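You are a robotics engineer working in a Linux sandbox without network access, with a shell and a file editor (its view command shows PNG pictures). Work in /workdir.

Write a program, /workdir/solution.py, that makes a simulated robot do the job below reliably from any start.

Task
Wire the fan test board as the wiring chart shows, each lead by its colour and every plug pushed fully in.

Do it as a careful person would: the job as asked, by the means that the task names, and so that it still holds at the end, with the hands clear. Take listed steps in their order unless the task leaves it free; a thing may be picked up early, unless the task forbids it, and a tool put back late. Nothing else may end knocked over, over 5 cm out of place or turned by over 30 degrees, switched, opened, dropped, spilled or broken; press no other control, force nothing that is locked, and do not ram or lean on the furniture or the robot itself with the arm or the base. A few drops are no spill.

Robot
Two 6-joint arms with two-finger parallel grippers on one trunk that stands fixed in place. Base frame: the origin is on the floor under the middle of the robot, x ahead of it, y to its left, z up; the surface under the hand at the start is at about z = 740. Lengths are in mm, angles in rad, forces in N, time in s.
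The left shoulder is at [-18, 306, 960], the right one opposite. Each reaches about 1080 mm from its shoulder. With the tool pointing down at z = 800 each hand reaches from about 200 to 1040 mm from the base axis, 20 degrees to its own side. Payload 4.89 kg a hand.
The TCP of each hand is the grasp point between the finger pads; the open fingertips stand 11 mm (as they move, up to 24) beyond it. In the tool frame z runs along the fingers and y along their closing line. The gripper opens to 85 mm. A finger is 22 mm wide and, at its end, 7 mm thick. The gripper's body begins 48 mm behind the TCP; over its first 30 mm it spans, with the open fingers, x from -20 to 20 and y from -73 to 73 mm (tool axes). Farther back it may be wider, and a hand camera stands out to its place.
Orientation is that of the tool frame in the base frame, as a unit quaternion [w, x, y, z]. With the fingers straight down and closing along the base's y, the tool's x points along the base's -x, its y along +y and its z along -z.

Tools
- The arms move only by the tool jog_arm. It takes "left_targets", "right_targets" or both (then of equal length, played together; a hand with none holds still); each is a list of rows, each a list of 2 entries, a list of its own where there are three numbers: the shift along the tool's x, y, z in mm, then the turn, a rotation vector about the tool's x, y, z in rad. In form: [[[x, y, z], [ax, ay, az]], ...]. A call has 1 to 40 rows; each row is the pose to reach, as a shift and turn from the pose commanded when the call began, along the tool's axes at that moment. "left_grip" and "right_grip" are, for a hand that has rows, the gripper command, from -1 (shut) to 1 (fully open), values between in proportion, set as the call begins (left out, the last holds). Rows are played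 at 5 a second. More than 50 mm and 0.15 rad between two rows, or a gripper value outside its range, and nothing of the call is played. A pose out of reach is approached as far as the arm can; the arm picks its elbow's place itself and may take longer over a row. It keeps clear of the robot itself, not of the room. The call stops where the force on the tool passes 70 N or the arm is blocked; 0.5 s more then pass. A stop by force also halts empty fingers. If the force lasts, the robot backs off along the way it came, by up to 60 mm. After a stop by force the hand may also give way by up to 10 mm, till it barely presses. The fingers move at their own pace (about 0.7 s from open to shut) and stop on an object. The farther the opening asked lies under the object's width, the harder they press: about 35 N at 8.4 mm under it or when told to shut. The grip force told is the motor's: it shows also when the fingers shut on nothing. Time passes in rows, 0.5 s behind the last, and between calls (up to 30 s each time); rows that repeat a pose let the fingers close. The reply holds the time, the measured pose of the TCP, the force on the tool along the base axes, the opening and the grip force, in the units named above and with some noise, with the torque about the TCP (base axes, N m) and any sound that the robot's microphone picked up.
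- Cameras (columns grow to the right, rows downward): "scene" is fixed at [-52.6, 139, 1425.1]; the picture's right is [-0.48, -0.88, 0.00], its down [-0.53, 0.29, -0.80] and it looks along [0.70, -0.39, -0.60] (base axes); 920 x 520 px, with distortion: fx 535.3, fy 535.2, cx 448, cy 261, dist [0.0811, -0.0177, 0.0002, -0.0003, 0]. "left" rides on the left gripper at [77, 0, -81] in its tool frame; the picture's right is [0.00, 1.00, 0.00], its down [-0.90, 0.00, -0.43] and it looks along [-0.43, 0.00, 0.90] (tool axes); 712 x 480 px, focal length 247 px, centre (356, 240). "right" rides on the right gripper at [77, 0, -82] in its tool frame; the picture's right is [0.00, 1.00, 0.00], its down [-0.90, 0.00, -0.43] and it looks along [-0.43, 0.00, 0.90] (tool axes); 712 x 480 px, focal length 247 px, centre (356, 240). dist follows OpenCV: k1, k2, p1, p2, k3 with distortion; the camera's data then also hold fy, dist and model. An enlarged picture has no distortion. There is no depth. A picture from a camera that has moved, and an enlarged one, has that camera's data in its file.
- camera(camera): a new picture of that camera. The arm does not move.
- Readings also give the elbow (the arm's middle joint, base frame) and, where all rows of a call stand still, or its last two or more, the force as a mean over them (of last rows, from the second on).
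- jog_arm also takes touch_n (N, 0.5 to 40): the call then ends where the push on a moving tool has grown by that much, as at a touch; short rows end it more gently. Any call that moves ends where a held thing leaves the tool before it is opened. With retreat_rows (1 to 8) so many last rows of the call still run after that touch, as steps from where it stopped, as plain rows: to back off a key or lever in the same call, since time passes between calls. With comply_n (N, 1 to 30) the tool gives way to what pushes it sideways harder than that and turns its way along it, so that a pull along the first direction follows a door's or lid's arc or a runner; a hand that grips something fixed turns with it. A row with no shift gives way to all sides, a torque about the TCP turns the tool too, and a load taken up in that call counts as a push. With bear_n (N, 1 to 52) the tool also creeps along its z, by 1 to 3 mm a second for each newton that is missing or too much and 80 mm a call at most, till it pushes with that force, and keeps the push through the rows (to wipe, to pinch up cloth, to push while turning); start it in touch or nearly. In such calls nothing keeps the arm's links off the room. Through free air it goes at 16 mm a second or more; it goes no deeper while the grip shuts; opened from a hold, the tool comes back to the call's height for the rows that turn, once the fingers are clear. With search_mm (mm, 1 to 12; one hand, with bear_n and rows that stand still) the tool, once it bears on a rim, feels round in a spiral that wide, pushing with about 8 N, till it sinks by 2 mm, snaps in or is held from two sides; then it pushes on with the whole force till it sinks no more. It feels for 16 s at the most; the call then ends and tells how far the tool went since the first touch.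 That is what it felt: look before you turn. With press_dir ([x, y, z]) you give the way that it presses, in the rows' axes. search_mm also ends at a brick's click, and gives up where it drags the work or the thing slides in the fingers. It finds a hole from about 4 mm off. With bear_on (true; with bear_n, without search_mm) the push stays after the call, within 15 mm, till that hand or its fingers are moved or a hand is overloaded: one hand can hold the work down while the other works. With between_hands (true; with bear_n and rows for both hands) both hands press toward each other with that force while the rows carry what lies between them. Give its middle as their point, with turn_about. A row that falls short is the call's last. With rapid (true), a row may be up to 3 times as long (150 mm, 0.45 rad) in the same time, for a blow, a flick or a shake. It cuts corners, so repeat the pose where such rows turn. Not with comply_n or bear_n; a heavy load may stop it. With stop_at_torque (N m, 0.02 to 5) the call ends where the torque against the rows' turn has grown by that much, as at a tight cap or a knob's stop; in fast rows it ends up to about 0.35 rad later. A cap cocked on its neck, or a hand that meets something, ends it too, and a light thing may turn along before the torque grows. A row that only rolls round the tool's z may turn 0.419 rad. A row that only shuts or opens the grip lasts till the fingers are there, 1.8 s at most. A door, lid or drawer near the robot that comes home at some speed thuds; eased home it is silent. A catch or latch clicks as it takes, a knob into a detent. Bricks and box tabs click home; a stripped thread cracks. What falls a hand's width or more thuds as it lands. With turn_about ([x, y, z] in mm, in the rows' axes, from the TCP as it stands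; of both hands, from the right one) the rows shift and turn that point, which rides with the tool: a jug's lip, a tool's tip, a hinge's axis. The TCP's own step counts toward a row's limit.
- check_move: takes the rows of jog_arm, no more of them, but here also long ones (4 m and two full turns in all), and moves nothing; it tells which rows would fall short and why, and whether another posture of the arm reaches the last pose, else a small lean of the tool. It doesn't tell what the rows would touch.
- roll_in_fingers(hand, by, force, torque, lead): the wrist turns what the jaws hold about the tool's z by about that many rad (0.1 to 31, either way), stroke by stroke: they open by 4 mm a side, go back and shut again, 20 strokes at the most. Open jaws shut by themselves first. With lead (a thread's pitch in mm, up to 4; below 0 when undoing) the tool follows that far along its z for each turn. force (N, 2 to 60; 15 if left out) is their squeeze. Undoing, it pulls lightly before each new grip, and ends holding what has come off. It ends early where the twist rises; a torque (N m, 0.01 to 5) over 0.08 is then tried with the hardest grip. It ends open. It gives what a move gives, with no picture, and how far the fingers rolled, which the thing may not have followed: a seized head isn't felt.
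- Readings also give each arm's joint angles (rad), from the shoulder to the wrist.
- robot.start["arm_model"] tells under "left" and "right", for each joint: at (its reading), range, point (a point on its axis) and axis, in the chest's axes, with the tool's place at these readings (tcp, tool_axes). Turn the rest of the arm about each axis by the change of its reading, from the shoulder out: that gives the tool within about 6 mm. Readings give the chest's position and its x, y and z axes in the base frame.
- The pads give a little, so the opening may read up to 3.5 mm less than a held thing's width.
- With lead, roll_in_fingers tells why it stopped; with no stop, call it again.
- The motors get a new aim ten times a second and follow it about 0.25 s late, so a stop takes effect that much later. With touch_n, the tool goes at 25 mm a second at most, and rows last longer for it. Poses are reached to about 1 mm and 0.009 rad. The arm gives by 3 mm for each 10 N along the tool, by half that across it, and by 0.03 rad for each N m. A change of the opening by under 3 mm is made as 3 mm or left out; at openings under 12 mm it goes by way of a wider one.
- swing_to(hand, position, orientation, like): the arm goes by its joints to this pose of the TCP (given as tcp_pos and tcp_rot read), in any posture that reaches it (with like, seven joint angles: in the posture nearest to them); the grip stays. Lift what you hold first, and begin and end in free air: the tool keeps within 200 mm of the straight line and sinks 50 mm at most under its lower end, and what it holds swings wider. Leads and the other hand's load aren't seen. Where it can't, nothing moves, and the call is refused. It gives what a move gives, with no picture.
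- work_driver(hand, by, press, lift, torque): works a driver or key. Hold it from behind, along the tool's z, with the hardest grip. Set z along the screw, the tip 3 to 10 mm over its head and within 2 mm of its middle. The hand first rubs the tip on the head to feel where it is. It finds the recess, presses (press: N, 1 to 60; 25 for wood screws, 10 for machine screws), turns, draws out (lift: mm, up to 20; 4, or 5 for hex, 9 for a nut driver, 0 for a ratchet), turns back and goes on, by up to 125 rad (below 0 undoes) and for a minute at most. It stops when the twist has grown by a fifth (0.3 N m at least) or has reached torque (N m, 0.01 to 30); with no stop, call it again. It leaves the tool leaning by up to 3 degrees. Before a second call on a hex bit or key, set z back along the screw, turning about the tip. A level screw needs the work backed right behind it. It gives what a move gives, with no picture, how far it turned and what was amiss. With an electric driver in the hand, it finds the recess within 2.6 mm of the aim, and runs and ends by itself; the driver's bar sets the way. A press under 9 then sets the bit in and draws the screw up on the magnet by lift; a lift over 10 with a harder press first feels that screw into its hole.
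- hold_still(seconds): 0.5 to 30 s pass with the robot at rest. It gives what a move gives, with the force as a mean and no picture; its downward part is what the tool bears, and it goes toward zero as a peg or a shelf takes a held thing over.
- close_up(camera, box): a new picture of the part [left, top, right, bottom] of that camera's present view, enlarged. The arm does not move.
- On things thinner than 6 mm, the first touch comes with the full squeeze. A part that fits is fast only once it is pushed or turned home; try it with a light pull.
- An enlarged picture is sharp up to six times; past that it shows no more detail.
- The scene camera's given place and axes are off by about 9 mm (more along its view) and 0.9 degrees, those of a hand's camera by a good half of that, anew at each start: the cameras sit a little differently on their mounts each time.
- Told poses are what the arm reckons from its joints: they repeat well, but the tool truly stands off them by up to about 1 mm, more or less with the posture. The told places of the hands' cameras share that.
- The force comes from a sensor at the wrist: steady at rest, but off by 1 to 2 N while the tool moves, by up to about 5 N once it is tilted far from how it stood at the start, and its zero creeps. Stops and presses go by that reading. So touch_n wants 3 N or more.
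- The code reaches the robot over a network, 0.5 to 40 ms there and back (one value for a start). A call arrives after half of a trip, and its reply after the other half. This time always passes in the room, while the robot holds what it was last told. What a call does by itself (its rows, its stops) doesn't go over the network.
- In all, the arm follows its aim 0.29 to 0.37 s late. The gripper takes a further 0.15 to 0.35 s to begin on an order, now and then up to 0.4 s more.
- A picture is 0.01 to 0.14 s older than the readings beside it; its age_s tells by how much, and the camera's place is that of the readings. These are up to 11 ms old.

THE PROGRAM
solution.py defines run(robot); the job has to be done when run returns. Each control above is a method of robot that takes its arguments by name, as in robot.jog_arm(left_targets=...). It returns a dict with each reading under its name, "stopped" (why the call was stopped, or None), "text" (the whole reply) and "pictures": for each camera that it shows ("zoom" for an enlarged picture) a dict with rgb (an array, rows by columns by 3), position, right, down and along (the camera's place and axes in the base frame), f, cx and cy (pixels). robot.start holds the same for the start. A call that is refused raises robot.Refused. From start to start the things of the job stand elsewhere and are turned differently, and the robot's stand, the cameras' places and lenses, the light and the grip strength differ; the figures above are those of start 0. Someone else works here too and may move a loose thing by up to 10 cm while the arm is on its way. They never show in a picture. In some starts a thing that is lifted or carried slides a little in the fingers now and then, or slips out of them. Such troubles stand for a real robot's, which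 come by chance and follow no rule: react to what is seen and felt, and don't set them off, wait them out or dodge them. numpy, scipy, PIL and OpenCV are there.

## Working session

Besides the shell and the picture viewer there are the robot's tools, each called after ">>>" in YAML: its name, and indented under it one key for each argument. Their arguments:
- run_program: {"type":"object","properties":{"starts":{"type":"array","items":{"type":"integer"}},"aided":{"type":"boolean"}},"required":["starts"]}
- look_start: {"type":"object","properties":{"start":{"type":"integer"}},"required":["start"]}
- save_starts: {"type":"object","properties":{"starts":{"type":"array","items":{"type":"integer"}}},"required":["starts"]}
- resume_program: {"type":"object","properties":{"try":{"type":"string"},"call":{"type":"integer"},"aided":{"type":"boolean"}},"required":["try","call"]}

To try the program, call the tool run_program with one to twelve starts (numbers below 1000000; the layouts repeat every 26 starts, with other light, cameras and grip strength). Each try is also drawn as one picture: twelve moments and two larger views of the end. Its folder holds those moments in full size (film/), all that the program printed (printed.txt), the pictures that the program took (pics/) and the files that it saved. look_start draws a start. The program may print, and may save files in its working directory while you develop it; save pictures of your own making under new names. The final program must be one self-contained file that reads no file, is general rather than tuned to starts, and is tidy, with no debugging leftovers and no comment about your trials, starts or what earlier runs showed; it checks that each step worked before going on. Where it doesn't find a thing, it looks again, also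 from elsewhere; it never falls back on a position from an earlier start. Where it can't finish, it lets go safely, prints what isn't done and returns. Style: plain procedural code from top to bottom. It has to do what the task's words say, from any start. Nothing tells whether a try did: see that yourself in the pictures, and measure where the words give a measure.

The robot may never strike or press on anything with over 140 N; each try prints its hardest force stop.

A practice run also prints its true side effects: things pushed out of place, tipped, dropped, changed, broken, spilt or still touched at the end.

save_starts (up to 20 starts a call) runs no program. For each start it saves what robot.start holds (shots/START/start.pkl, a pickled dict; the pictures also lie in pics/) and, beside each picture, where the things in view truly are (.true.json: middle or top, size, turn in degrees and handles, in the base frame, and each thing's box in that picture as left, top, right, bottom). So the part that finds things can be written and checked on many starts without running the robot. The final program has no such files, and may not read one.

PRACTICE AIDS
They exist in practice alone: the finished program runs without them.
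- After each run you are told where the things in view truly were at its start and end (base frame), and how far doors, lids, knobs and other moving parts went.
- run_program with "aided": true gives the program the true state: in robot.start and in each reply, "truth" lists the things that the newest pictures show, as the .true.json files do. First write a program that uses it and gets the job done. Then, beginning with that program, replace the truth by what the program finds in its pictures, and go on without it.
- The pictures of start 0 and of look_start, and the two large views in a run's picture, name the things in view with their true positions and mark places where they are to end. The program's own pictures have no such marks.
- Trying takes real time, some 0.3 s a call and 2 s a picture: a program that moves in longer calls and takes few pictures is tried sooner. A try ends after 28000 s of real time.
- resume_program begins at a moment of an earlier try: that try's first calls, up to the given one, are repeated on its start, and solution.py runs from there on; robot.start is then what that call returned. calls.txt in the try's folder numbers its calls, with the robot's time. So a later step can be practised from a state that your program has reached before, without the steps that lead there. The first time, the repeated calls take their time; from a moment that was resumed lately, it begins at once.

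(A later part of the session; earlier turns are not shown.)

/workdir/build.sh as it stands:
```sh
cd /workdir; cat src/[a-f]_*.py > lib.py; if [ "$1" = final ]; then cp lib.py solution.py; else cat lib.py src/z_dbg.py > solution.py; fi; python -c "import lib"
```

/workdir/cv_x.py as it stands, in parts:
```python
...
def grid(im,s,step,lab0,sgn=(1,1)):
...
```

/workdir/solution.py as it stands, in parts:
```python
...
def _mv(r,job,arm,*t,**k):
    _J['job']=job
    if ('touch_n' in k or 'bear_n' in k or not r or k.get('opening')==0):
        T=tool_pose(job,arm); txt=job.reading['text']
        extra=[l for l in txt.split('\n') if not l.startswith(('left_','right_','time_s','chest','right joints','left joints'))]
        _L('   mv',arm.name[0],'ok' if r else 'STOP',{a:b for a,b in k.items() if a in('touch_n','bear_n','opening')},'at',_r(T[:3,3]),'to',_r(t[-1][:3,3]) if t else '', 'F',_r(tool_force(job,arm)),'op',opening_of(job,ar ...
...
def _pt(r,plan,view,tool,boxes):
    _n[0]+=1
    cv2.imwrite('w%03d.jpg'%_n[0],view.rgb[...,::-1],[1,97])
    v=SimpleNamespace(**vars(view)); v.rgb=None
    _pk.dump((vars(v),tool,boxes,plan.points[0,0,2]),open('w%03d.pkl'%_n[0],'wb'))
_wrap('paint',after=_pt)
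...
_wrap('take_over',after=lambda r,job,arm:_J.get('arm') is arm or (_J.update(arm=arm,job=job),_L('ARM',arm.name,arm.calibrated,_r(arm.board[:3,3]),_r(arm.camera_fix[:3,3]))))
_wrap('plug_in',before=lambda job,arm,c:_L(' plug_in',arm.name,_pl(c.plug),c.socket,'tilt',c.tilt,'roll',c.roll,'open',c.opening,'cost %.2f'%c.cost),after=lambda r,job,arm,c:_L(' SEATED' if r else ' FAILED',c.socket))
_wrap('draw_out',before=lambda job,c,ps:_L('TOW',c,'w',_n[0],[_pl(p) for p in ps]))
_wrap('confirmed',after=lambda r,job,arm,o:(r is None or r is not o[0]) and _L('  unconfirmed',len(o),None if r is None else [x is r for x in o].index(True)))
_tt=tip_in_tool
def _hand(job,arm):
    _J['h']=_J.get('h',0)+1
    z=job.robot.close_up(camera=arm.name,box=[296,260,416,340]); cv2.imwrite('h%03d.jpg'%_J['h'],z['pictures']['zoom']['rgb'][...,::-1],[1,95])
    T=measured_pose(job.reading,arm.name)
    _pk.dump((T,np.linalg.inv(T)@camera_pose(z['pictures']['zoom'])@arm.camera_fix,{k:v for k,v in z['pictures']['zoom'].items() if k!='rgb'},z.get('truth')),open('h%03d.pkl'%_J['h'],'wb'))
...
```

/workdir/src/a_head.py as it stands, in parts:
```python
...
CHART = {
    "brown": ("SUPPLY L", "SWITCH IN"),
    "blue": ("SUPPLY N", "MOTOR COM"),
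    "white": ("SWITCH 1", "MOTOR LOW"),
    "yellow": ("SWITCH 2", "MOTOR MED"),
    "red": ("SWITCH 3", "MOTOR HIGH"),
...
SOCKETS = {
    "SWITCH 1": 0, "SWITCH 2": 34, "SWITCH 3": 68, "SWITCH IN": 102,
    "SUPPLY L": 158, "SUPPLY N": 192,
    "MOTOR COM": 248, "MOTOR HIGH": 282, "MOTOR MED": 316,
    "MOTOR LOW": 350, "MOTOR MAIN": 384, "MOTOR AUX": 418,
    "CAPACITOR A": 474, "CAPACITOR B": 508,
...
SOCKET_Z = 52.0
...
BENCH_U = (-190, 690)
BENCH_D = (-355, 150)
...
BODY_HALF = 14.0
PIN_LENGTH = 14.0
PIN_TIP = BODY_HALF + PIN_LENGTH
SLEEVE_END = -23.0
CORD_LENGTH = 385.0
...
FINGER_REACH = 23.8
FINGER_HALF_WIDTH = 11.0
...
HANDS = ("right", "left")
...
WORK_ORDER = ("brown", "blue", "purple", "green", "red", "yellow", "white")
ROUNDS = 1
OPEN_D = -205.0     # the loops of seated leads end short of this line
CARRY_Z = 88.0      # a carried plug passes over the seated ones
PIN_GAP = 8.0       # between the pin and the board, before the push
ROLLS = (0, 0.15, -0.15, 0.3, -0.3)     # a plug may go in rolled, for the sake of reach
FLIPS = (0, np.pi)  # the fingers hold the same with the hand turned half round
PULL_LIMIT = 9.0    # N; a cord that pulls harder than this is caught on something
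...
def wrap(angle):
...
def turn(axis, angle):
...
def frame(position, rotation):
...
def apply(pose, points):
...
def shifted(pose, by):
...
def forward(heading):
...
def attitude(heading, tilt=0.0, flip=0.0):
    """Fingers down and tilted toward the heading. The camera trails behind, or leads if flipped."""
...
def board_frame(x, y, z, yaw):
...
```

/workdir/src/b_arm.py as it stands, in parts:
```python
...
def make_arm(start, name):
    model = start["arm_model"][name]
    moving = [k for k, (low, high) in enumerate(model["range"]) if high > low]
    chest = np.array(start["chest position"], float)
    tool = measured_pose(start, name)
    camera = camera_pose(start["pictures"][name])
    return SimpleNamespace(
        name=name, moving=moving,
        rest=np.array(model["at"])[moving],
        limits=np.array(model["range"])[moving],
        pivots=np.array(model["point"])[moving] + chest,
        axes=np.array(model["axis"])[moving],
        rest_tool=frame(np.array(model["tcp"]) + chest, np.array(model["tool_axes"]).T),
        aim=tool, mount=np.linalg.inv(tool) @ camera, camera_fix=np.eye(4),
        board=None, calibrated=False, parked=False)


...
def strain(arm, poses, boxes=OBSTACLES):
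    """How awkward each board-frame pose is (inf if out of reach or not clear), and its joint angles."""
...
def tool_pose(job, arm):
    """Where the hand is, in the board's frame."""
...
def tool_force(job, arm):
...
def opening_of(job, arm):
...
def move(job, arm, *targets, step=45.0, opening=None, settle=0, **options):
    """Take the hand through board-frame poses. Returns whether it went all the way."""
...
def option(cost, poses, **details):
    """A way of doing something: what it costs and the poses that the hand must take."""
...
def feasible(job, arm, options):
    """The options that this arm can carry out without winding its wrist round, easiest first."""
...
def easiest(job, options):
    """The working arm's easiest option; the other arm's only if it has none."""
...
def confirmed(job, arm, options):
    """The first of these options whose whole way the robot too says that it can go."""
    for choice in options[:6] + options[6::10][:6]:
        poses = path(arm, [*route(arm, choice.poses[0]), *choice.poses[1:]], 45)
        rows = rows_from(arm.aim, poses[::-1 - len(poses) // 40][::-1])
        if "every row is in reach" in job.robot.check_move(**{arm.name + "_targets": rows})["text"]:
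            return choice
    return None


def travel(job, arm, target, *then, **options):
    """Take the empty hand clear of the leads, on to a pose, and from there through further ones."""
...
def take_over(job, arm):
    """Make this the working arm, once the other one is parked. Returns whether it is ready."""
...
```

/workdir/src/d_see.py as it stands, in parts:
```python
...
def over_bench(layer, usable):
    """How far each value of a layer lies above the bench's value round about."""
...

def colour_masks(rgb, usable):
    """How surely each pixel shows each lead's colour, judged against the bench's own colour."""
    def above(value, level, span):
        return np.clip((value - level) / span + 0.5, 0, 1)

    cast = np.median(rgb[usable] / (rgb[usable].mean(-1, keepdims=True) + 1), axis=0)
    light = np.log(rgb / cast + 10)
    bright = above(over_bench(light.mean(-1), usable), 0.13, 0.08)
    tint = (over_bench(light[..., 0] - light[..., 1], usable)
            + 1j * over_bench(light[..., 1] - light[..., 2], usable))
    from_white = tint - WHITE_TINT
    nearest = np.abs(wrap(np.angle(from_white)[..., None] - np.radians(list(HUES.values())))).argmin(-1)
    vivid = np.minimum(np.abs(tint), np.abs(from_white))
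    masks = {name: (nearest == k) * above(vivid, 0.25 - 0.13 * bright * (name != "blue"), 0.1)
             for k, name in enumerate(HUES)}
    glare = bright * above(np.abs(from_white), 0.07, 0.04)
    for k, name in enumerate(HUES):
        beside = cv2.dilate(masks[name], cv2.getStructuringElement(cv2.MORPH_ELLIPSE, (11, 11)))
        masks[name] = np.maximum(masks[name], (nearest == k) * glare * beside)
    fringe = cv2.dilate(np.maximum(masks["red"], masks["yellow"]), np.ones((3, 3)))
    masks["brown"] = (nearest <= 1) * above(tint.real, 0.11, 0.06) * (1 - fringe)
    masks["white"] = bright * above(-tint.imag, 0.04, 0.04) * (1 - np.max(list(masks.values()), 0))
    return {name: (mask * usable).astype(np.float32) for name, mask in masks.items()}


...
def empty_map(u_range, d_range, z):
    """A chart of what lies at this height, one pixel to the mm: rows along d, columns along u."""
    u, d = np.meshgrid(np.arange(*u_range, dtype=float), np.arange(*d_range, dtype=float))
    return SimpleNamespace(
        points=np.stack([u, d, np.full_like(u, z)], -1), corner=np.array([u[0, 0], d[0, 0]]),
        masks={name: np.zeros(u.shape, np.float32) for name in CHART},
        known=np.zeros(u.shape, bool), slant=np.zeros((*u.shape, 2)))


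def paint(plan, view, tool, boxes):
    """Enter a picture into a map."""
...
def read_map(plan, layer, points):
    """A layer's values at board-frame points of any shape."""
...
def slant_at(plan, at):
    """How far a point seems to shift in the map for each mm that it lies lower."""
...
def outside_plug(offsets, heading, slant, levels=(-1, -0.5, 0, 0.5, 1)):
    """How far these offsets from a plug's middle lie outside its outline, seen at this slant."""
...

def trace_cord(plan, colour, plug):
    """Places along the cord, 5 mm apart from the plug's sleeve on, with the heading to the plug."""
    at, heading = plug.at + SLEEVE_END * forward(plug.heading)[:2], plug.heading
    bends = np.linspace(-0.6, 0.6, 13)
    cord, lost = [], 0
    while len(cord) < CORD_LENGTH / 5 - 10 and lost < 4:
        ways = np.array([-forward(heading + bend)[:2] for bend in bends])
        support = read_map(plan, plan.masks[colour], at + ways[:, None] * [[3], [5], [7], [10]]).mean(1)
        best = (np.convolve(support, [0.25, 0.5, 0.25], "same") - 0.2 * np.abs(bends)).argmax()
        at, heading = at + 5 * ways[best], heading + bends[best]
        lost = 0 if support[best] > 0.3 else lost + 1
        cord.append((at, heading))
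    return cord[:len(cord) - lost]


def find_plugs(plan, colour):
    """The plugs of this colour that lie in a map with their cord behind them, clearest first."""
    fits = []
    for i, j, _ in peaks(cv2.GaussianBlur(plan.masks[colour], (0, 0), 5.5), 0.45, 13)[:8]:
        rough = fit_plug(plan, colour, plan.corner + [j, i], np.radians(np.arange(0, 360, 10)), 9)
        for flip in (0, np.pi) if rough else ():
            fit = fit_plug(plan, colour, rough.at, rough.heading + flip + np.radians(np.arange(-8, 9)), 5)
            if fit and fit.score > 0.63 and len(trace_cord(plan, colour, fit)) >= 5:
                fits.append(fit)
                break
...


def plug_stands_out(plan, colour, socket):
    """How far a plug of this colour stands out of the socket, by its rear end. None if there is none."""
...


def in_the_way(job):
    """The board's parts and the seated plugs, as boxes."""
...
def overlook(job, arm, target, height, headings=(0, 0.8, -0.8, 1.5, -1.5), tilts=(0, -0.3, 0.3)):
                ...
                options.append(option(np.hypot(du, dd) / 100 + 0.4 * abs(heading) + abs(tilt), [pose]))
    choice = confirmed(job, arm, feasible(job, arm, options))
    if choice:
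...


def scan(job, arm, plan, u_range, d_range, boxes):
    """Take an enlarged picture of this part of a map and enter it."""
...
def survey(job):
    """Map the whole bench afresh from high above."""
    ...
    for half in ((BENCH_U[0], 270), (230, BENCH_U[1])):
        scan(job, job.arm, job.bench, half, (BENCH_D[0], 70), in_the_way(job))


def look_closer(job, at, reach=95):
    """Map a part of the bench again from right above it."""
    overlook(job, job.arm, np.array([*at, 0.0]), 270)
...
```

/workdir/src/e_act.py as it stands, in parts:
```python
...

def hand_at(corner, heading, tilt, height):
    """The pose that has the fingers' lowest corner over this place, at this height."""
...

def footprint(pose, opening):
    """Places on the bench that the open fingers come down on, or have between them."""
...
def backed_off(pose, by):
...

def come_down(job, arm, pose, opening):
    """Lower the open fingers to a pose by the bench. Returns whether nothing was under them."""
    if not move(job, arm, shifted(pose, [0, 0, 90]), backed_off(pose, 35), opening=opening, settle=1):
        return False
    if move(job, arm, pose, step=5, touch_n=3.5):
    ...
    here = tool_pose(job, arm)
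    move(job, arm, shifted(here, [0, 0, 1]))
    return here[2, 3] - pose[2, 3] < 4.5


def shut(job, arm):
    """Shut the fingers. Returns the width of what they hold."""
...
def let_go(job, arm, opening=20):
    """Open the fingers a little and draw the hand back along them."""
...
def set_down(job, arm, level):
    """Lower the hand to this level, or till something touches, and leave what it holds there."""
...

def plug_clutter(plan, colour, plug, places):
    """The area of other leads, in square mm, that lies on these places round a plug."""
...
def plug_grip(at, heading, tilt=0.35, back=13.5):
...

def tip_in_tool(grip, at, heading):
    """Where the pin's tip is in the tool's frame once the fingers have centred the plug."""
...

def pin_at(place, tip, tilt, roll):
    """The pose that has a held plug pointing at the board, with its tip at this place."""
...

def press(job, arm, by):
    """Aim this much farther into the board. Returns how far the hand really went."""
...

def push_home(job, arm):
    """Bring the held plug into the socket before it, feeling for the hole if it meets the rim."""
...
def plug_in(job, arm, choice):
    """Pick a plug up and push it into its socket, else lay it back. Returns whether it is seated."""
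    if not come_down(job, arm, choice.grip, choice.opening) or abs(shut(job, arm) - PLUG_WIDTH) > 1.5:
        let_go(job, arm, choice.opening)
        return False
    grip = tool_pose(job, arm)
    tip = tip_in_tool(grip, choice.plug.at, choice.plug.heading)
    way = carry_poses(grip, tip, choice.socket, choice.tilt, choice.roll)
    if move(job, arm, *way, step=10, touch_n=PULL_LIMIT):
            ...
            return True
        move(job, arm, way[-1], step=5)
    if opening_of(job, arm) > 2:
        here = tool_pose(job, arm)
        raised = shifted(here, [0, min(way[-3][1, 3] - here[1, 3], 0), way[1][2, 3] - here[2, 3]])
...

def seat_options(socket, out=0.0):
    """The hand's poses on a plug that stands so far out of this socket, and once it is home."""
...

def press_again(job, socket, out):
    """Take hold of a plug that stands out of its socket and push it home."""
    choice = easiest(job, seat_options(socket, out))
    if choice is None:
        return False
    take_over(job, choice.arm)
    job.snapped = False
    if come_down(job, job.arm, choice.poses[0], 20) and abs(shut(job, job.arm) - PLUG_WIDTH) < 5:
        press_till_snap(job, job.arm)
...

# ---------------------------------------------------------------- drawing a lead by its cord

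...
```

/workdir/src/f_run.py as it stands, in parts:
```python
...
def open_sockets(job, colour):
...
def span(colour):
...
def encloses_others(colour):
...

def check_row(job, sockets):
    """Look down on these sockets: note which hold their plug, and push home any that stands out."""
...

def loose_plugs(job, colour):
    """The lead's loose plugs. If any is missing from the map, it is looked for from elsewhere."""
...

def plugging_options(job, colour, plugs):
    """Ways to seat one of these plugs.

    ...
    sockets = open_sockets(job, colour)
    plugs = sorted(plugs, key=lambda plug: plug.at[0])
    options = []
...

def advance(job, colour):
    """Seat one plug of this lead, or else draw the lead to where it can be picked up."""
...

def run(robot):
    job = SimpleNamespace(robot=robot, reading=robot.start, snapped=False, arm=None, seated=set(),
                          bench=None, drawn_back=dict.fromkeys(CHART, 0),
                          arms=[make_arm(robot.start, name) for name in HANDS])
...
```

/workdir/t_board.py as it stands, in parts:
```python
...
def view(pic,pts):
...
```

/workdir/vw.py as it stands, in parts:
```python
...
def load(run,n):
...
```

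View /workdir/v/w.png

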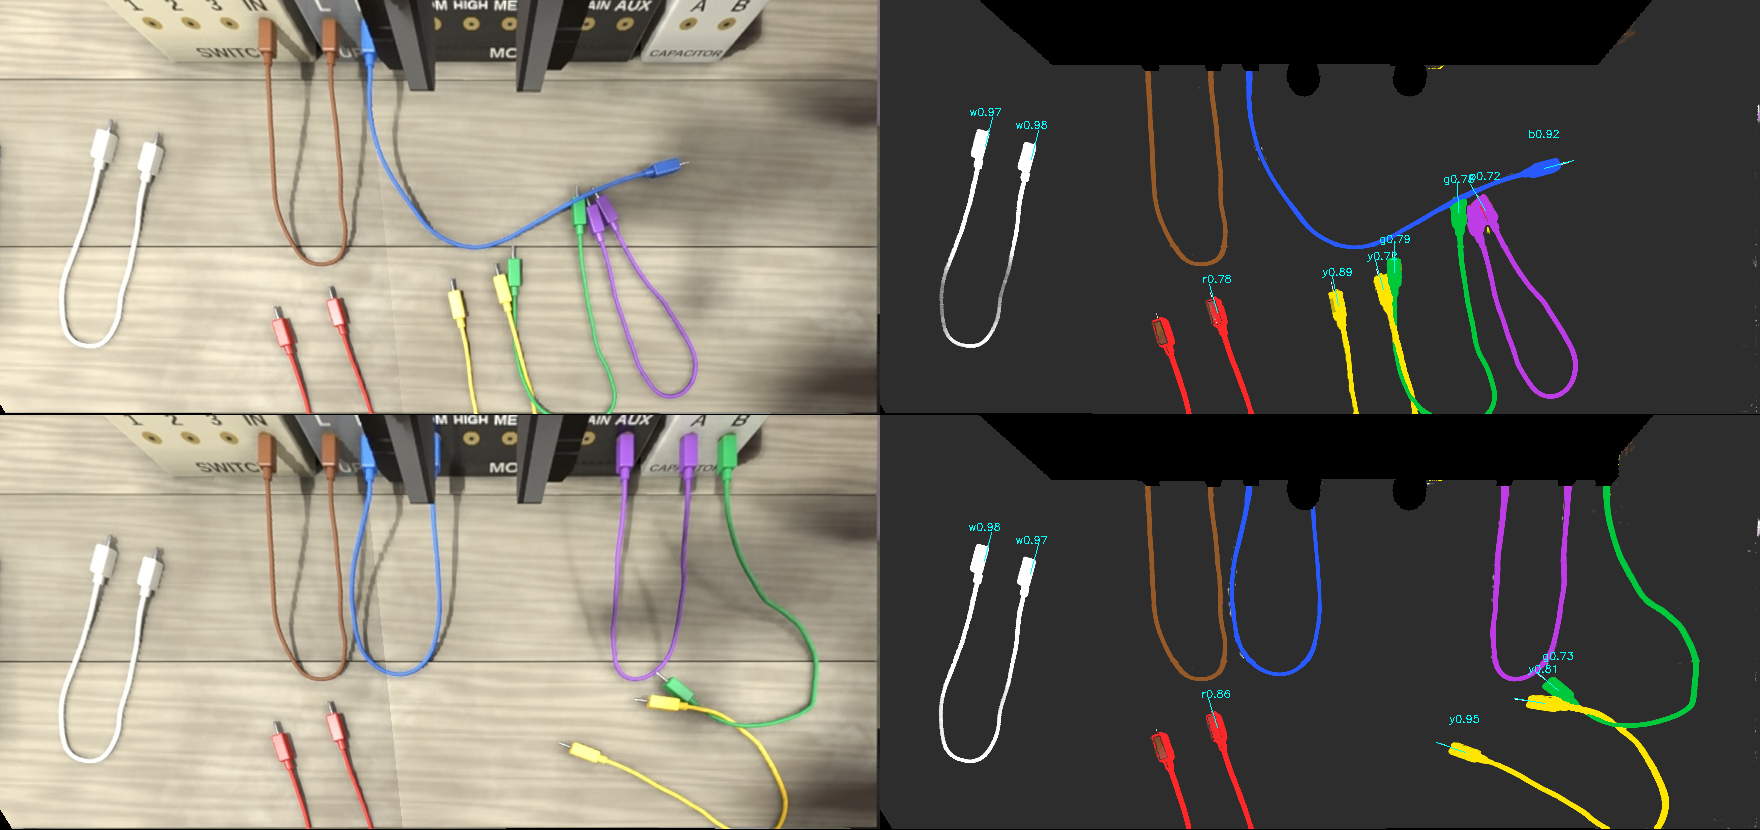

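```bash
cd /workdir && cat > ed.py <<'E'
def sub(f,a,b):
    f='src/'+f; s=open(f).read(); assert s.count(a)==1,(f,s.count(a),a); open(f,'w').write(s.replace(a,b))
def between(f,a,b,new):
    f='src/'+f; s=open(f).read(); i=s.index(a); j=s.index(b,i) if b else len(s); open(f,'w').write(s[:i]+new+s[j:])
E
python - <<'E'
from ed import *
f='d_see.py'
sub(f,'glare = bright * above(np.abs(from_white), 0.07, 0.04)','glare = above(over_bench(light.max(-1), usable), 0.13, 0.08) * above(np.abs(from_white), 0.07, 0.04)')
sub(f,'''        known=np.zeros(u.shape, bool), slant=np.zeros((*u.shape, 2)))''','''        known=np.zeros(u.shape, bool), slant=np.zeros((*u.shape, 2)), plugs={})''')
between(f,'def trace_cord(','def find_plugs(','''def trace_cord(plan, colour, at, heading):
    """Places along a cord, 5 mm apart from here on backward, each with the heading back to here."""
    bends = np.linspace(-0.6, 0.6, 13)
    cord, lost = [], 0
    while len(cord) < CORD_LENGTH / 5 - 2 and lost < 5:
        ways = np.array([-forward(heading + bend)[:2] for bend in bends])
        support = read_map(plan, plan.masks[colour], at + ways[:, None] * [[3], [5], [7], [10]]).mean(1)
        best = (np.convolve(support, [0.25, 0.5, 0.25], "same") - 0.2 * np.abs(bends)).argmax()
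        at, heading = at + 5 * ways[best], heading + bends[best]
        lost = 0 if support[best] > 0.3 else lost + 1
        cord.append((at, heading))
    return cord[:len(cord) - lost]


def cord_of(plan, colour, plug):
    return trace_cord(plan, colour, plug.at + SLEEVE_END * forward(plug.heading)[:2], plug.heading)


''')
sub(f,'len(trace_cord(plan, colour, fit)) >= 5','len(cord_of(plan, colour, fit)) >= 5')
sub(f,'def plug_stands_out(','''def note_plugs(job):
    """Find the loose plugs in the bench's map."""
    for colour in CHART:
        count = len(open_sockets(job, colour))
        job.bench.plugs[colour] = find_plugs(job.bench, colour)[:count] if count else []


def clutter_map(plan, colour, own=None):
    """What a finger must not come down on: other leads, and the pins of all plugs but this one."""
    clutter = np.max([mask for name, mask in plan.masks.items() if name != colour], 0)
    for plugs in plan.plugs.values():
        for plug in plugs:
            if plug is not own:
                ends = plug.at - plan.corner + np.outer([BODY_HALF, PIN_TIP], forward(plug.heading)[:2])
                cv2.polylines(clutter, [ends.round().astype(np.int32)], False, 1, 4)
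    return clutter


def plug_stands_out(''')
sub(f,'''        scan(job, job.arm, job.bench, half, (BENCH_D[0], 70), in_the_way(job))
''','''        scan(job, job.arm, job.bench, half, (BENCH_D[0], 70), in_the_way(job))
    note_plugs(job)
''')
sub(f,'''         in_the_way(job))


''','''         in_the_way(job))
    note_plugs(job)


''')
f='e_act.py'
between(f,'def hand_at(','def footprint(','''def hand_at(corner, rotation, height):
    """The pose that has the fingers' lowest corner over this place, at this height."""
    lowest = [np.copysign(FINGER_HALF_WIDTH, -rotation[2, 0]), 0, FINGER_REACH]
    return frame(np.array([*corner, height]) - rotation @ lowest, rotation)


''')
sub(f,'''    if not move(job, arm, shifted(pose, [0, 0, 90]), backed_off(pose, 35), opening=opening, settle=1):
''','''    if not travel(job, arm, above(pose), backed_off(pose, 35), opening=opening):
''')
sub(f,'def come_down(','''def above(pose):
    """Where the hand begins to come down to a pose by the bench."""
    return shifted(backed_off(pose, 60), [0, 0, 25])


def come_down(''')
sub(f,'''    move(job, arm, shifted(here, [0, 0, 1]))
    return here[2, 3] - pose[2, 3] < 4.5
''','''    move(job, arm, shifted(here, [0, 0, 1]))
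    return here[2, 3] - pose[2, 3] < 4.5
''')
between(f,'def plug_clutter(','def tip_in_tool(','''def plug_grip(at, heading, hold, back=13.5):
    """The hand on a lying plug, held in the attitude that it would have on one that points at the board."""
    return hand_at(at - back * forward(heading)[:2], turn("z", heading) @ hold, 1.0)


''')
between(f,'def pin_at(','def press(','''def pin_at(place, tip, rotation):
    """The pose in this attitude that has the held plug's tip at this place."""
    return frame(place - rotation @ tip, rotation)


def carry_poses(grip, tip, socket, rotation):
    """The hand's way from the grip, over the seated plugs, to just before the socket."""
    u = SOCKETS[socket]
    start = apply(grip, tip)
    places = [[u + np.clip(start[0] - u, -40, 40), -40, CARRY_Z],
              [u, -PIN_GAP - 2, CARRY_Z - 8], [u, -PIN_GAP, SOCKET_Z]]
    out = min(-75 - grip[1, 3], 0)
    return [shifted(grip, [0, 0, 18]), shifted(grip, [0, out, CARRY_Z - start[2]]),
            *(pin_at(place, tip, rotation) for place in places)]


def grip_options(plan, colour, plug, socket):
    """Ways to take this plug to this socket without catching another lead."""
    clutter = clutter_map(plan, colour, plug)
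    options = []
    for tilt, back, opening in product((0.35, 0.22, 0.5), (13.5, 17, 11, 9), (24, 18)):
        places = footprint(plug_grip(plug.at, plug.heading, attitude(0, tilt), back), opening)
        apart = outside_plug(places - plug.at, plug.heading, plug.slant) > 2.5
        caught = np.maximum(read_map(plan, clutter, places),
                            apart * read_map(plan, plan.masks[colour], places)).sum()
        cost = caught / 20 + abs(tilt - 0.35) + abs(back - 13.5) / 20 + 0.2 * (opening < 24)
        for flip, roll in product(FLIPS, ROLLS) if caught < 20 else ():
            hold = attitude(0, tilt, flip)
            grip, rotation = plug_grip(plug.at, plug.heading, hold, back), turn("y", roll) @ hold
            way = carry_poses(grip, tip_in_tool(grip, plug.at, plug.heading), socket, rotation)
            poses = [above(grip), grip, *way[1:], shifted(way[-1], [0, PIN_GAP + PIN_LENGTH, 0])]
            options.append(option(cost + abs(roll) + 0.1 * flip, poses, plug=plug, socket=socket,
                                  grip=grip, rotation=rotation, opening=opening))
    return options


''')
sub(f,'''        let_go(job, arm, choice.opening)
        return False
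''','''        job.failed.append(choice.grip)
        let_go(job, arm, choice.opening)
        return False
''')
sub(f,'choice.socket, choice.tilt, choice.roll)','choice.socket, choice.rotation)')
sub(f,'''        move(job, arm, way[-1], step=5)
''','''        move(job, arm, way[-1], step=5)
    job.failed.append(choice.poses[-1])
''')
between(f,'def seat_options(','def press_again(','''def seat_options(socket, out):
    """Ways to take hold of a plug that stands so far out of this socket, and to push it home."""
    options = []
    for tilt, flip, roll in product((0.35, 0.22, 0.5), FLIPS, ROLLS):
        hold = attitude(0, tilt, flip)
        tip = tip_in_tool(plug_grip(np.zeros(2), 0, hold), np.zeros(2), 0)
        home = pin_at([SOCKETS[socket], PIN_LENGTH, SOCKET_Z], tip, turn("y", roll) @ hold)
        grip = shifted(home, [0, -out, 0])
        options.append(option(abs(tilt - 0.35) + abs(roll) + 0.1 * flip, [above(grip), grip, home]))
    return options


''')
sub(f,'''    if choice is None:
        return False
    take_over(job, choice.arm)
    job.snapped = False
    if come_down(job, job.arm, choice.poses[0], 20)''','''    if choice is None or not take_over(job, choice.arm):
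        return False
    job.snapped = False
    if come_down(job, job.arm, choice.poses[1], 20)''')
between(f,'# ---------------------------------------------------------------- drawing a lead',None,'''# ---------------------------------------------------------------- moving a lead by its cord

def heading_of(way):
    return np.arctan2(-way[..., 0], way[..., 1])


def seats_of(job, colour):
    """Where this lead's cord leaves its seated plugs."""
    return [np.array([SOCKETS[socket], SLEEVE_END - BODY_HALF, SOCKET_Z])
            for socket in CHART[colour] if socket in job.seated]


def loose_cords(job, colour):
    """The cord from each loose plug on, as places, headings and lengths from that plug's sleeve.

    Where no plug is to be seen, the cord is followed from its seated end, or else from its far bend.
    """
    plan = job.bench
    cords = [[(*point, 5 * k + 5) for k, point in enumerate(cord_of(plan, colour, plug))]
             for plug in plan.plugs[colour]]
    if cords:
        return cords
    for seat in seats_of(job, colour):
        starts = [seat[:2] + [du, -10] - 46 * slant_at(plan, seat[:2] - [0, 30]) for du in (0, -6, 6)]
        cord = max((trace_cord(plan, colour, start, 0.0) for start in starts), key=len)
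        return [[(at, heading + np.pi, CORD_LENGTH - 5 * k) for k, (at, heading) in enumerate(cord)
                 if k > 28][::-1]]
    for bend in np.argwhere(cv2.blur(plan.masks[colour], (9, 9)) > 0.35)[:1]:
        cords = [trace_cord(plan, colour, plan.corner + bend[::-1], way) for way in (-1.6, 1.6)]
    return [[(*point, CORD_LENGTH / 2) for point in cord[:12]] for cord in cords]


def pinch_options(job, colour):
    """Ways to pinch the cord: by its middle if both ends are loose, else close behind the plug."""
    plan = job.bench
    others = clutter_map(plan, colour)
    wanted = 15 if seats_of(job, colour) else CORD_LENGTH / 2
    options = []
    for cord in loose_cords(job, colour):
        for k in range(2, len(cord), 2):
            at, heading, length = cord[k]
            if at[1] < BENCH_D[0] + 10 or length > CORD_LENGTH * 0.6:
                break
            stretch = np.array([point[0] for point in cord[max(k - 7, 0):k + 8]]) - plan.corner
            own = cv2.polylines(np.zeros_like(others), [stretch.round().astype(np.int32)], False, 1, 11)
            clutter = np.maximum(others, plan.masks[colour] * (1 - own))
            chord = cord[0][0] - at + 20 * forward(cord[0][1])[:2]
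            at = at - 4 * slant_at(plan, at)
            for skew, tilt in product((0, 0.6, -0.6), (0.1, 0.4, -0.4, 0.7, -0.7, 0.95, -0.95)):
                corner = at - np.sign(tilt) * (2 + 8 * (abs(tilt) < 0.2)) * forward(heading + skew)[:2]
                poses = [hand_at(corner, attitude(heading + skew, tilt, flip), -1.0) for flip in FLIPS]
                opening = 24 if skew else 18
                caught = read_map(plan, clutter, footprint(poses[0], opening)).sum()
                cost = caught / 15 + abs(length - wanted) / 100 + 0.6 * abs(tilt) + abs(skew)
                options += [option(cost, [above(pose), pose], at=at, length=length, opening=opening,
                                   heading=heading_of(chord)) for pose in poses]
    return options


def spots_for(job, colour, pinch):
    """Where a pinched lead's plugs may be laid, and which way pointing; the best first, with their costs."""
    plan = job.bench
    free = (clutter_map(plan, colour) < 0.5) & plan.known
    room = cv2.distanceTransform(free.astype(np.uint8), cv2.DIST_L2, 3)
    u, d, headings = (grid.ravel() for grid in np.meshgrid(
        np.arange(-100, 621, 20.0), np.arange(-290, -89, 20.0), np.radians(np.arange(-180, 180, 30))))
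    spots, ways = np.stack([u, d], 1), np.stack([-np.sin(headings), np.cos(headings)], 1)
    reach = pinch.length - SLEEVE_END
    ends = spots - reach * ways
    across = np.stack([ways[:, 1], -ways[:, 0]], 1)
    seats = seats_of(job, colour)
    pair = not seats and pinch.length > 130
    plugs = spots[:, None] + across[:, None] * ([[-28], [0], [28]] if pair else [[0]])
    track = spots[:, None] - ways[:, None] * np.linspace(0, reach + 15, 8)[:, None]
    on_bench = track[..., 1] > BENCH_D[0]
    gaps = read_map(plan, room, plugs).min(1)
    costs = (np.maximum(32 - gaps, 0) / 6 + np.maximum(70 - gaps, 0) / 100
             + (on_bench * np.maximum(16 + 28 * pair - read_map(plan, room, track), 0)).mean(1) / 10
             + np.linalg.norm(spots - pinch.at - reach * forward(pinch.heading)[:2], axis=1) / 500
             + 0.3 * np.abs(wrap(headings - pinch.heading)))
    if not seats:
        costs += 0.8 * np.abs(headings)
    if not seats or encloses_others(colour):
        costs += np.maximum(d - OPEN_D + 25, 0) / (100 if seats else 25)
    costs += np.maximum(-260 - d, 0) / 60
    allowed = (ends[:, 1] > (-470 if pair else -320)) & (ends[:, 1] < -75)
    allowed &= (ends[:, 0] > BENCH_U[0] + 30) & (ends[:, 0] < BENCH_U[1] - 30)
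    for seat in seats:
        allowed &= np.linalg.norm(ends - seat[:2], axis=1) < CORD_LENGTH - pinch.length - 35
    best = [k for k in np.argsort(costs) if allowed[k]][:150]
    if not best:
        return []
    grips = [plug_grip(spots[k], headings[k], attitude(0, 0.35, flip)) for k in best for flip in FLIPS]
    costs[best] += np.minimum(strain(job.arm, grips, in_the_way(job))[0].reshape(-1, 2).min(1), 3)
    return [(costs[k], spots[k], headings[k]) for k in sorted(best, key=costs.__getitem__)[:40]]


def laying_options(job, colour, pinch):
    """Ways to lift a pinched lead till its plugs hang free, and to lay it out again elsewhere."""
    reach = pinch.length - SLEEVE_END
    grip = pinch.poses[1]
    options = []
    for cost, spot, heading in spots_for(job, colour, pinch):
        way = forward(heading)
        spin = turn("z", heading - pinch.heading)
        laid = frame([*spot, 0] - reach * way - spin @ [*pinch.at, 0], spin) @ grip
        for share, slant in ((1, 0), (1, 0.5), (1, 1), (0.5, 0), (0.5, 1), (0.15, 1)):
            height = share * (reach + 45)
            hung = shifted(laid, max(share * reach - 20, 15) * way + [0, 0, height])
            lifted = shifted(grip, [*(slant * (hung - grip)[:2, 3]), height])
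            if all(np.linalg.norm(pose[:3, 3] - [0, 0, 20] - seat) < CORD_LENGTH - pinch.length - 10
                   for seat in seats_of(job, colour) for pose in (lifted, hung)):
                poses = [*pinch.poses, lifted, hung, shifted(laid, 15 * way + [0, 0, 12]),
                         shifted(laid, [0, 0, 8])]
                options.append(option(pinch.cost + cost + 1.5 * (1 - share) + 0.4 * slant, poses,
                                      opening=pinch.opening, spot=spot, heading=heading,
                                      length=pinch.length, share=share))
    return options


def spread_out(pinches):
    """The best few pinches that differ in their place or in the hand's attitude."""
    kept = []
    for pinch in pinches:
        if len(kept) < 6 and all(np.abs((pinch.poses[0] - other.poses[0])[:3] / [1, 1, 1, 30]).max() > 1
                                 for other in kept):
            kept.append(pinch)
    return kept


def lay_out(job, colour):
    """Lift a lead by its cord and lay its loose plugs in the open, clear of the others and in reach."""
    pinch = easiest(job, pinch_options(job, colour))
    if pinch is None or not take_over(job, pinch.arm):
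        return
    arm = job.arm
    places = np.array([pinch.at, *(plug.at for plug in job.bench.plugs[colour])])
    look_closer(job, (places.min(0) + places.max(0)) / 2, np.ptp(places, axis=0).max() / 2 + 50)
    options = [choice for pinch in spread_out(feasible(job, arm, pinch_options(job, colour)))
               for choice in laying_options(job, colour, pinch)]
    choice = confirmed(job, arm, feasible(job, arm, options))
    if choice is None:
        return
    _, grip, lifted, hung, *laying = choice.poses
    if not come_down(job, arm, grip, choice.opening) or not 0.3 < shut(job, arm) < 5.5:
        job.failed += [grip] * 4
        let_go(job, arm)
        return
    if move(job, arm, shifted(grip, [0, 0, 15]), lifted, hung, step=10, touch_n=PULL_LIMIT):
        move(job, arm, *laying, step=10, touch_n=PULL_LIMIT)
    set_down(job, arm, grip[2, 3] + 5)


''')
f='f_run.py'
between(f,'def loose_plugs(','def plugging_options(','''def look_for(job, colour):
    """If a loose plug of this lead is missing from the map, look for it from elsewhere."""
    places = [(u, -90) for u in span(colour)] + [(-100, -20), (610, -20), (250, -130), (0, -250),
                                                 (250, -260), (520, -250)]
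    ends = [cord[0][0] for cord in loose_cords(job, colour) if cord]
    for at in ends + places[:2 if ends else None]:
        if len(job.bench.plugs[colour]) == len(open_sockets(job, colour)):
            return
        look_closer(job, at, 150)
    if len(job.bench.plugs[colour]) < len(open_sockets(job, colour)):
        check_row(job, open_sockets(job, colour))


''')
sub(f,'def plugging_options(job, colour, plugs):\n    """Ways to seat one of these plugs.','def plugging_options(job, colour):\n    """Ways to seat one of this lead\'s loose plugs.')
sub(f,'plugs = sorted(plugs, key=lambda plug: plug.at[0])','plugs = sorted(job.bench.plugs[colour], key=lambda plug: plug.at[0])')
between(f,'def advance(','def run(','''def seat_one(job, colour):
    """Seat one plug of this lead. Returns None if none can be picked up as it lies, else whether it is in."""
    choice = easiest(job, plugging_options(job, colour))
    if choice is None or not take_over(job, choice.arm):
        return None
    look_closer(job, choice.plug.at - 25 * forward(choice.plug.heading)[:2])
    near = [plug for plug in job.bench.plugs[colour] if np.linalg.norm(plug.at - choice.plug.at) < 25]
    if not near:
        return False
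    plug = min(near, key=lambda plug: np.linalg.norm(plug.at - choice.plug.at))
    choice = confirmed(job, job.arm, feasible(job, job.arm, grip_options(job.bench, colour, plug, choice.socket)))
    if choice is None:
        return None
    if plug_in(job, job.arm, choice):
        job.seated.add(choice.socket)
    return choice.socket in job.seated


def make_room(job, colour):
    """Lay back one lead that this lead would sweep or cover. Returns whether there was one.

    A lead that will span others is itself laid back, so that it comes over their loops
    from outside and is not dragged under them.
    """
    swept = span(colour) + [plug.at[0] for plug in job.bench.plugs[colour]]
    for other in reversed(WORK_ORDER):
        if len(open_sockets(job, other)) < 2 or job.laid_back[other] >= 2:
            continue
        near = [plug.at[0] for plug in job.bench.plugs[other] if plug.at[1] > OPEN_D]
        if (near and encloses_others(colour) if other == colour
                else any(min(swept) - 45 < u < max(swept) + 15 for u in near)):
            job.laid_back[other] += 1
            lay_out(job, other)
            return True
    return False


def wire(job, colour):
    """Seat both plugs of a lead. It is laid out anew if it can't be picked up, or after two setbacks."""
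    setbacks = 0
    for _ in range(ATTEMPTS):
        if not open_sockets(job, colour):
            return
        survey(job)
        if make_room(job, colour):
            continue
        look_for(job, colour)
        seated = seat_one(job, colour) if setbacks < 2 else None
        setbacks = setbacks + 1 if seated is False else 0
        if seated is None and open_sockets(job, colour):
            lay_out(job, colour)


''')
sub(f,'bench=None, drawn_back=dict.fromkeys(CHART, 0),','bench=None, failed=[], laid_back=dict.fromkeys(CHART, 0),')
sub('a_head.py','ROUNDS = 1\n','ROUNDS = 1\nATTEMPTS = 8        # moves for one lead in one round\n')
sub('d_see.py','''    def above(value, level, span):
        return np.clip((value - level) / span + 0.5, 0, 1)

''','')
s=open('src/d_see.py').read().replace('above(','beyond(').replace('def colour_masks(','''def beyond(value, level, span):
    """A soft step from 0 to 1 as the value passes the level."""
    return np.clip((value - level) / span + 0.5, 0, 1)


def colour_masks(''')
open('src/d_see.py','w').write(s)
E
cat > src/z_dbg.py <<'E'


# ======== DEBUG ========
import pickle as _pk, time as _tm, traceback as _tb
_log=open('log.txt','w'); _J={}; _n=[0]; _calls=[0]
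def _L(*a):
    j=_J.get('job'); print('%6.1f'%(j.reading['time_s'] if j else 0),*a,file=_log,flush=True)
_r=lambda x,k=1: np.round(np.asarray(x,float),k).tolist()
def _pl(p): return None if p is None else '(%.0f %.0f h%d s%.2f)'%(*p.at,np.degrees(p.heading),p.score)
def _wrap(name,before=None,after=None):
    f=globals()[name]
    def g(*a,**k):
        if before: before(*a,**k)
        r=f(*a,**k)
        if after: after(r,*a,**k)
        return r
    globals()[name]=g
class _Proxy:
    def __init__(s,robot): s._r=robot; s.start=robot.start; s.Refused=robot.Refused
    def __getattr__(s,n):
        f=getattr(s._r,n)
        def g(**k):
            _calls[0]+=1; r=f(**k)
            if n=='check_move' and 'every row is in reach' not in r['text']: _J['why']=r['text'].replace('\n',' ')[:150]
            return r
        return g
def _mv(r,job,arm,*t,**k):
    _J['job']=job
    if ('touch_n' in k or 'bear_n' in k or not r or k.get('opening')==0):
        T=tool_pose(job,arm); txt=job.reading['text']
        extra=[l for l in txt.split('\n') if not l.startswith(('left_','right_','time_s','chest','right joints','left joints'))]
        _L('   mv',arm.name[0],'ok' if r else 'STOP',{a:b for a,b in k.items() if a in('touch_n','bear_n','opening')},'at',_r(T[:3,3]),'to',_r(t[-1][:3,3]) if t else '', 'F',_r(tool_force(job,arm)),'op',opening_of(job,arm),' | '.join(extra)[:230])
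_wrap('move',after=_mv)
def _pt(r,plan,view,tool,boxes):
    _n[0]+=1
    cv2.imwrite('w%03d.jpg'%_n[0],view.rgb[...,::-1],[1,97])
    v=SimpleNamespace(**vars(view)); v.rgb=None
    _pk.dump((vars(v),tool,boxes,plan.points[0,0,2]),open('w%03d.pkl'%_n[0],'wb'))
_wrap('paint',after=_pt)
def _sv0(job):
    _pk.dump(({k:v for k,v in vars(job).items() if k not in('robot','reading','bench')},{k:{a:b for a,b in v.items() if a!='rgb'} for k,v in job.robot.start['pictures'].items()}),open('c%04d.pkl'%_calls[0],'wb')); _J['c']=_calls[0]
def _sv1(r,job):
    c=_J.pop('laid',None)
    if c: _L('   landed',[_pl(p) for p in job.bench.plugs[c]])
    _L('survey c%d w%d'%(_J['c'],_n[0]))
_wrap('survey',before=_sv0,after=_sv1)
_wrap('look_closer',after=lambda r,job,at,*a:_L(' closer',_r(at,0),'w',_n[0]))
_wrap('seat_one',before=lambda job,c:_L('SEAT',c,[_pl(p) for p in job.bench.plugs[c]]))
_wrap('take_over',after=lambda r,job,arm:_J.get('arm') is arm or (_J.update(arm=arm,job=job),_L('ARM',arm.name,r,_r(arm.board[:3,3]),_r(arm.camera_fix[:3,3]))))
def _pi(job,arm,c):
    R=c.rotation; _L(' plug_in',arm.name[0],_pl(c.plug),c.socket,'tilt %.2f roll %.2f'%(np.arcsin(R[1,2]),-np.arctan2(R[0,2],-R[2,2])),'flip' if R[1,0]>0 else '','op',c.opening,'cost %.2f'%c.cost)
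_wrap('plug_in',before=_pi,after=lambda r,job,arm,c:_L(' SEATED' if r else ' FAILED',c.socket))
_wrap('lay_out',before=lambda job,c:(_J.update(laid=c),_L('LAY',c,[_pl(p) for p in job.bench.plugs[c]])))
def _cf(r,job,arm,o):
    if r is None or r is not o[0]: _L('  unconfirmed',len(o),None if r is None else [x is r for x in o].index(True),_J.pop('why',''))
    if r is not None and hasattr(r,'spot'): _L('  lay l%d share %.2f to'%(r.length,r.share),_r(r.spot,0),'h%d cost %.2f'%(np.degrees(r.heading),r.cost))
_wrap('confirmed',after=_cf)
def _hand(job,arm):
    _J['h']=_J.get('h',0)+1
    z=job.robot.close_up(camera=arm.name,box=[296,260,416,340]); cv2.imwrite('h%03d.jpg'%_J['h'],z['pictures']['zoom']['rgb'][...,::-1],[1,95])
def _ph0(job,arm): _J['s']=tool_pose(job,arm); _J['pr']=[]; _hand(job,arm)
_wrap('press',after=lambda r,job,arm,by:_J.setdefault('pr',[]).append('%.1f/%d'%(tool_pose(job,arm)[1,3]-_J['s'][1,3]-PIN_GAP,-tool_force(job,arm)[1])) or _J.update(F=tool_force(job,arm)))
_wrap('push_home',before=_ph0,after=lambda r,job,arm:_L('  push',r,'h',_J['h'],' '.join(_J['pr']),'delta',_r(tool_pose(job,arm)[:3,3]-_J['s'][:3,3]-[0,PIN_GAP,0]),'F',_r(_J.get('F',0),0)))
_wrap('plug_stands_out',after=lambda r,plan,c,s:_J.setdefault('ins',[]).append(r if r is None else round(float(r),1)))
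_wrap('check_row',after=lambda r,job,s:_L('ROW w',_n[0],_J.pop('ins',None)))
_run=run
def run(robot):
    try: _run(_Proxy(robot))
    except Exception:
        _L(_tb.format_exc()); print(_tb.format_exc()[-600:])
    _L('END cpu %.0f'%_tm.process_time())
E
cat > lg.py <<'E'
import sys,re
f=sys.argv[1]; a=float(sys.argv[2]) if len(sys.argv)>2 else 0; b=float(sys.argv[3]) if len(sys.argv)>3 else 1e9
full=len(sys.argv)>4; sv=''; out=[]
for l in open(f'runs/{f}/log.txt'):
    try: t=float(l[:7])
    except: out.append(l.rstrip()); continue
    if not a<=t<=b: continue
    l=l.rstrip()
    if 'survey' in l and not full: sv=' '.join(l.split()[-2:]); continue
    if ' mv ' in l:
        if not full:
            if ' ok ' in l and "'opening': 0" not in l: continue
            if "'opening': 0" in l and re.search(r'op (1[12]|[23])\.',l): continue
            if "'touch_n': 4}" in l or 'snap' in l: continue
            m=re.search(r"'touch_n': 3.5} at \[\S+ \S+ (\S+)\] to \[\S+ \S+ (\S+)\]",l)
            if m and float(m[1])-float(m[2])<2.2: continue
        l=re.sub(r'stopped in row \d+ \(\w+ hand\): ','',l)
        l=l.replace('the force on the tool changed by as much as was asked','TOUCH').replace('; the commanded pose now lies on the row\'s line, as far along as the tool got','').replace('; the commanded pose is now the measured one','').replace('it sank and bears again, or is held from two sides','SANK').replace(' tool went since the first touch','').replace('hand out of reach, approached as far as the arm can','OOR')
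        l=re.sub(r"[{}']",'',l)
    elif not full and (' closer' in l or 'SEATED' in l): continue
    if ('SEAT ' in l or 'LAY ' in l) and not full: l+=' '+sv
    l=re.sub(r' +',' ',l).replace("'","")
    if not full:
        if 'SEAT ' in l: l=re.sub(r'\[.*\]',lambda m:'n%d'%m[0].count('('),l)
        if any(k in l for k in (' plug_in',' push ',' lay l',' landed')) and out:
            l=re.sub(r'^ ?[\d.]+ ','',l); l=re.sub(r' delta.*','',l) if 'push True' in l else l
            out[-1]+=' | '+l.replace('plug_in ','').replace('tilt 0.35 ','').replace('roll -0.00 ','').replace('roll 0.00 ','').replace('op 24 ','').replace('push True ','ok '); continue
    out.append(l)
print('\n'.join(l[:260] for l in out))
E
sh build.sh; cat > t2.py <<'E'
from vw import *
import time,re,sys
class Fake:
    def check_move(s,**k): return {'text':'every row is in reach'}
def mkjob(start,board,seated=()):
    st=pickle.load(open(f'shots/{start}/start.pkl','rb'))
    job=SimpleNamespace(robot=Fake(),reading=st,snapped=False,seated=set(seated),failed=[],laid_back=dict.fromkeys(CHART,0),arms=[make_arm(st,n) for n in HANDS])
    for a in job.arms: a.board=board
    job.arm=job.arms[0]; return job
def setmap(job,run,ns):
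    job.bench=empty_map(BENCH_U,BENCH_D,6)
    for n in ns: paint(job.bench,*load(run,n)[:3])
    note_plugs(job)
def tr(job,c):
    t=time.time(); ch=easiest(job,plugging_options(job,c)); print(c,'plug',ch and (ch.arm.name,ch.socket,round(ch.cost,2),ch.rotation[1,0]>0),'%.1fs'%(time.time()-t))
    t=time.time(); ps=spread_out(feasible(job,job.arm,pinch_options(job,c))); print('   pinches',[(p.length,round(p.cost,2)) for p in ps],'%.1fs'%(time.time()-t))
    o=feasible(job,job.arm,[x for p in ps for x in laying_options(job,c,p)]); r=confirmed(job,job.arm,o)
    print('   lay',len(o),r and (r.length,r.share,r.spot,round(np.degrees(r.heading)),round(r.cost,2)),'%.1fs'%(time.time()-t))
if __name__=='__main__':
    job=mkjob(10,board_frame(984,-325,740.5,np.pi)); setmap(job,'012_start10',(1,2))
    for c in CHART: tr(job,c)
    job.seated={'SWITCH IN'}; setmap(job,'012_start10',(4,5)); tr(job,'brown')
    job.bench.plugs['brown']=[]; tr(job,'brown')
    job.bench.plugs['yellow']=[]; tr(job,'yellow')
E
python t2.py
```

```text
brown plug ('right', 'SWITCH IN', np.float64(0.71), np.False_) 0.5s
   pinches [(115, np.float64(0.83)), (115, np.float64(0.83)), (135, np.float64(0.84)), (135, np.float64(0.84)), (135, np.float64(0.93)), (135, np.float64(0.93))] 0.5s
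   lay 1178 (135, 1, array([ 620., -250.]), 0, np.float64(2.03)) 1.7s
blue plug ('right', 'SUPPLY N', np.float64(1.29), np.False_) 0.5s
   pinches [(195, np.float64(0.09)), (195, np.float64(0.09)), (195, np.float64(0.27)), (195, np.float64(0.27)), (165, np.float64(0.35)), (165, np.float64(0.35))] 0.5s
   lay 1359 (195, 1, array([ 560., -250.]), 0, np.float64(0.61)) 1.4s
white plug None 2.1s
   pinches [(185, np.float64(0.66)), (185, np.float64(0.66)), (185, np.float64(1.31)), (135, np.float64(2.14)), (135, np.float64(2.14)), (65, np.float64(3.17))] 0.8s
   lay 403 (185, 1, array([ 620., -230.]), 0, np.float64(2.7)) 2.4s
yellow plug ('right', 'SWITCH 2', np.float64(0.85), np.False_) 0.9s
   pinches [(215, np.float64(0.29)), (215, np.float64(0.29)), (155, np.float64(0.44)), (155, np.float64(0.44)), (155, np.float64(0.62)), (155, np.float64(0.62))] 0.8s
   lay 1191 (215, 1, array([ 620., -230.]), 0, np.float64(1.39)) 1.9s
red plug ('right', 'MOTOR HIGH', np.float64(0.61), np.False_) 1.0s
   pinches [(95, np.float64(1.22)), (95, np.float64(1.22)), (85, np.float64(1.37)), (85, np.float64(1.37)), (85, np.float64(1.5)), (85, np.float64(1.5))] 0.3s
   lay 345 (95, 1, array([ 440., -250.]), -60, np.float64(3.43)) 1.9s
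green plug ('right', 'CAPACITOR B', np.float64(0.45), np.False_) 0.5s
   pinches [(195, np.float64(0.09)), (195, np.float64(0.09)), (205, np.float64(0.19)), (195, np.float64(0.26)), (155, np.float64(0.44)), (195, np.float64(0.44))] 0.7s
   lay 1147 (195, 1, array([ 380., -250.]), 0, np.float64(0.62)) 1.7s
purple plug ('right', 'MOTOR AUX', np.float64(0.56), np.False_) 0.5s
   pinches [(145, np.float64(0.61)), (145, np.float64(0.61)), (145, np.float64(0.93)), (145, np.float64(0.93)), (165, np.float64(0.96)), (165, np.float64(0.96))] 0.3s
   lay 1322 (145, 1, array([ 620., -230.]), 0, np.float64(1.48)) 1.5s
brown plug None 0.0s
   pinches [(45, np.float64(0.36)), (45, np.float64(0.36)), (35, np.float64(1.04)), (45, np.float64(1.14)), (125, np.float64(1.36)), (85, np.float64(1.36))] 0.4s
   lay 958 (45, 1, array([180., -90.]), -60, np.float64(0.67)) 1.4s
brown plug None 0.0s
   pinches [(45.0, np.float64(0.36)), (45.0, np.float64(0.36)), (35.0, np.float64(1.04)), (35.0, np.float64(1.04)), (125.0, np.float64(1.36)), (85.0, np.float64(1.36))] 0.4s
   lay 926 (45.0, 1, array([180., -90.]), -60, np.float64(0.68)) 1.4s
yellow plug None 0.0s
   pinches [(192.5, np.float64(0.06)), (192.5, np.float64(0.06)), (192.5, np.float64(0.06)), (192.5, np.float64(0.06)), (192.5, np.float64(0.24)), (192.5, np.float64(0.24))] 0.2s
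   lay 648 (192.5, 1, array([ 280., -250.]), 0, np.float64(1.48)) 1.9s
```

```bash
cd /workdir && python - <<'E'
from ed import *
sub('e_act.py','''        costs += 0.8 * np.abs(headings)
''','''        costs += 0.8 * np.abs(headings) + np.abs(u - np.mean(span(colour))) / 250
''')
sub('f_run.py','''        near = [plug.at[0] for plug in job.bench.plugs[other] if plug.at[1] > OPEN_D]
        if (near and encloses_others(colour) if other == colour
                else any(min(swept) - 45 < u < max(swept) + 15 for u in near)):
''','''        places = [plug.at for plug in job.bench.plugs[other]]
        if other == colour:
            move_it = encloses_others(colour) and any(
                d > OPEN_D or abs(u - np.mean(span(colour))) > 220 for u, d in places)
        else:
            move_it = any(d > OPEN_D and min(swept) - 45 < u < max(swept) + 15 for u, d in places)
        if move_it:
''')
E
sh build.sh
```

```text
(no output)
```

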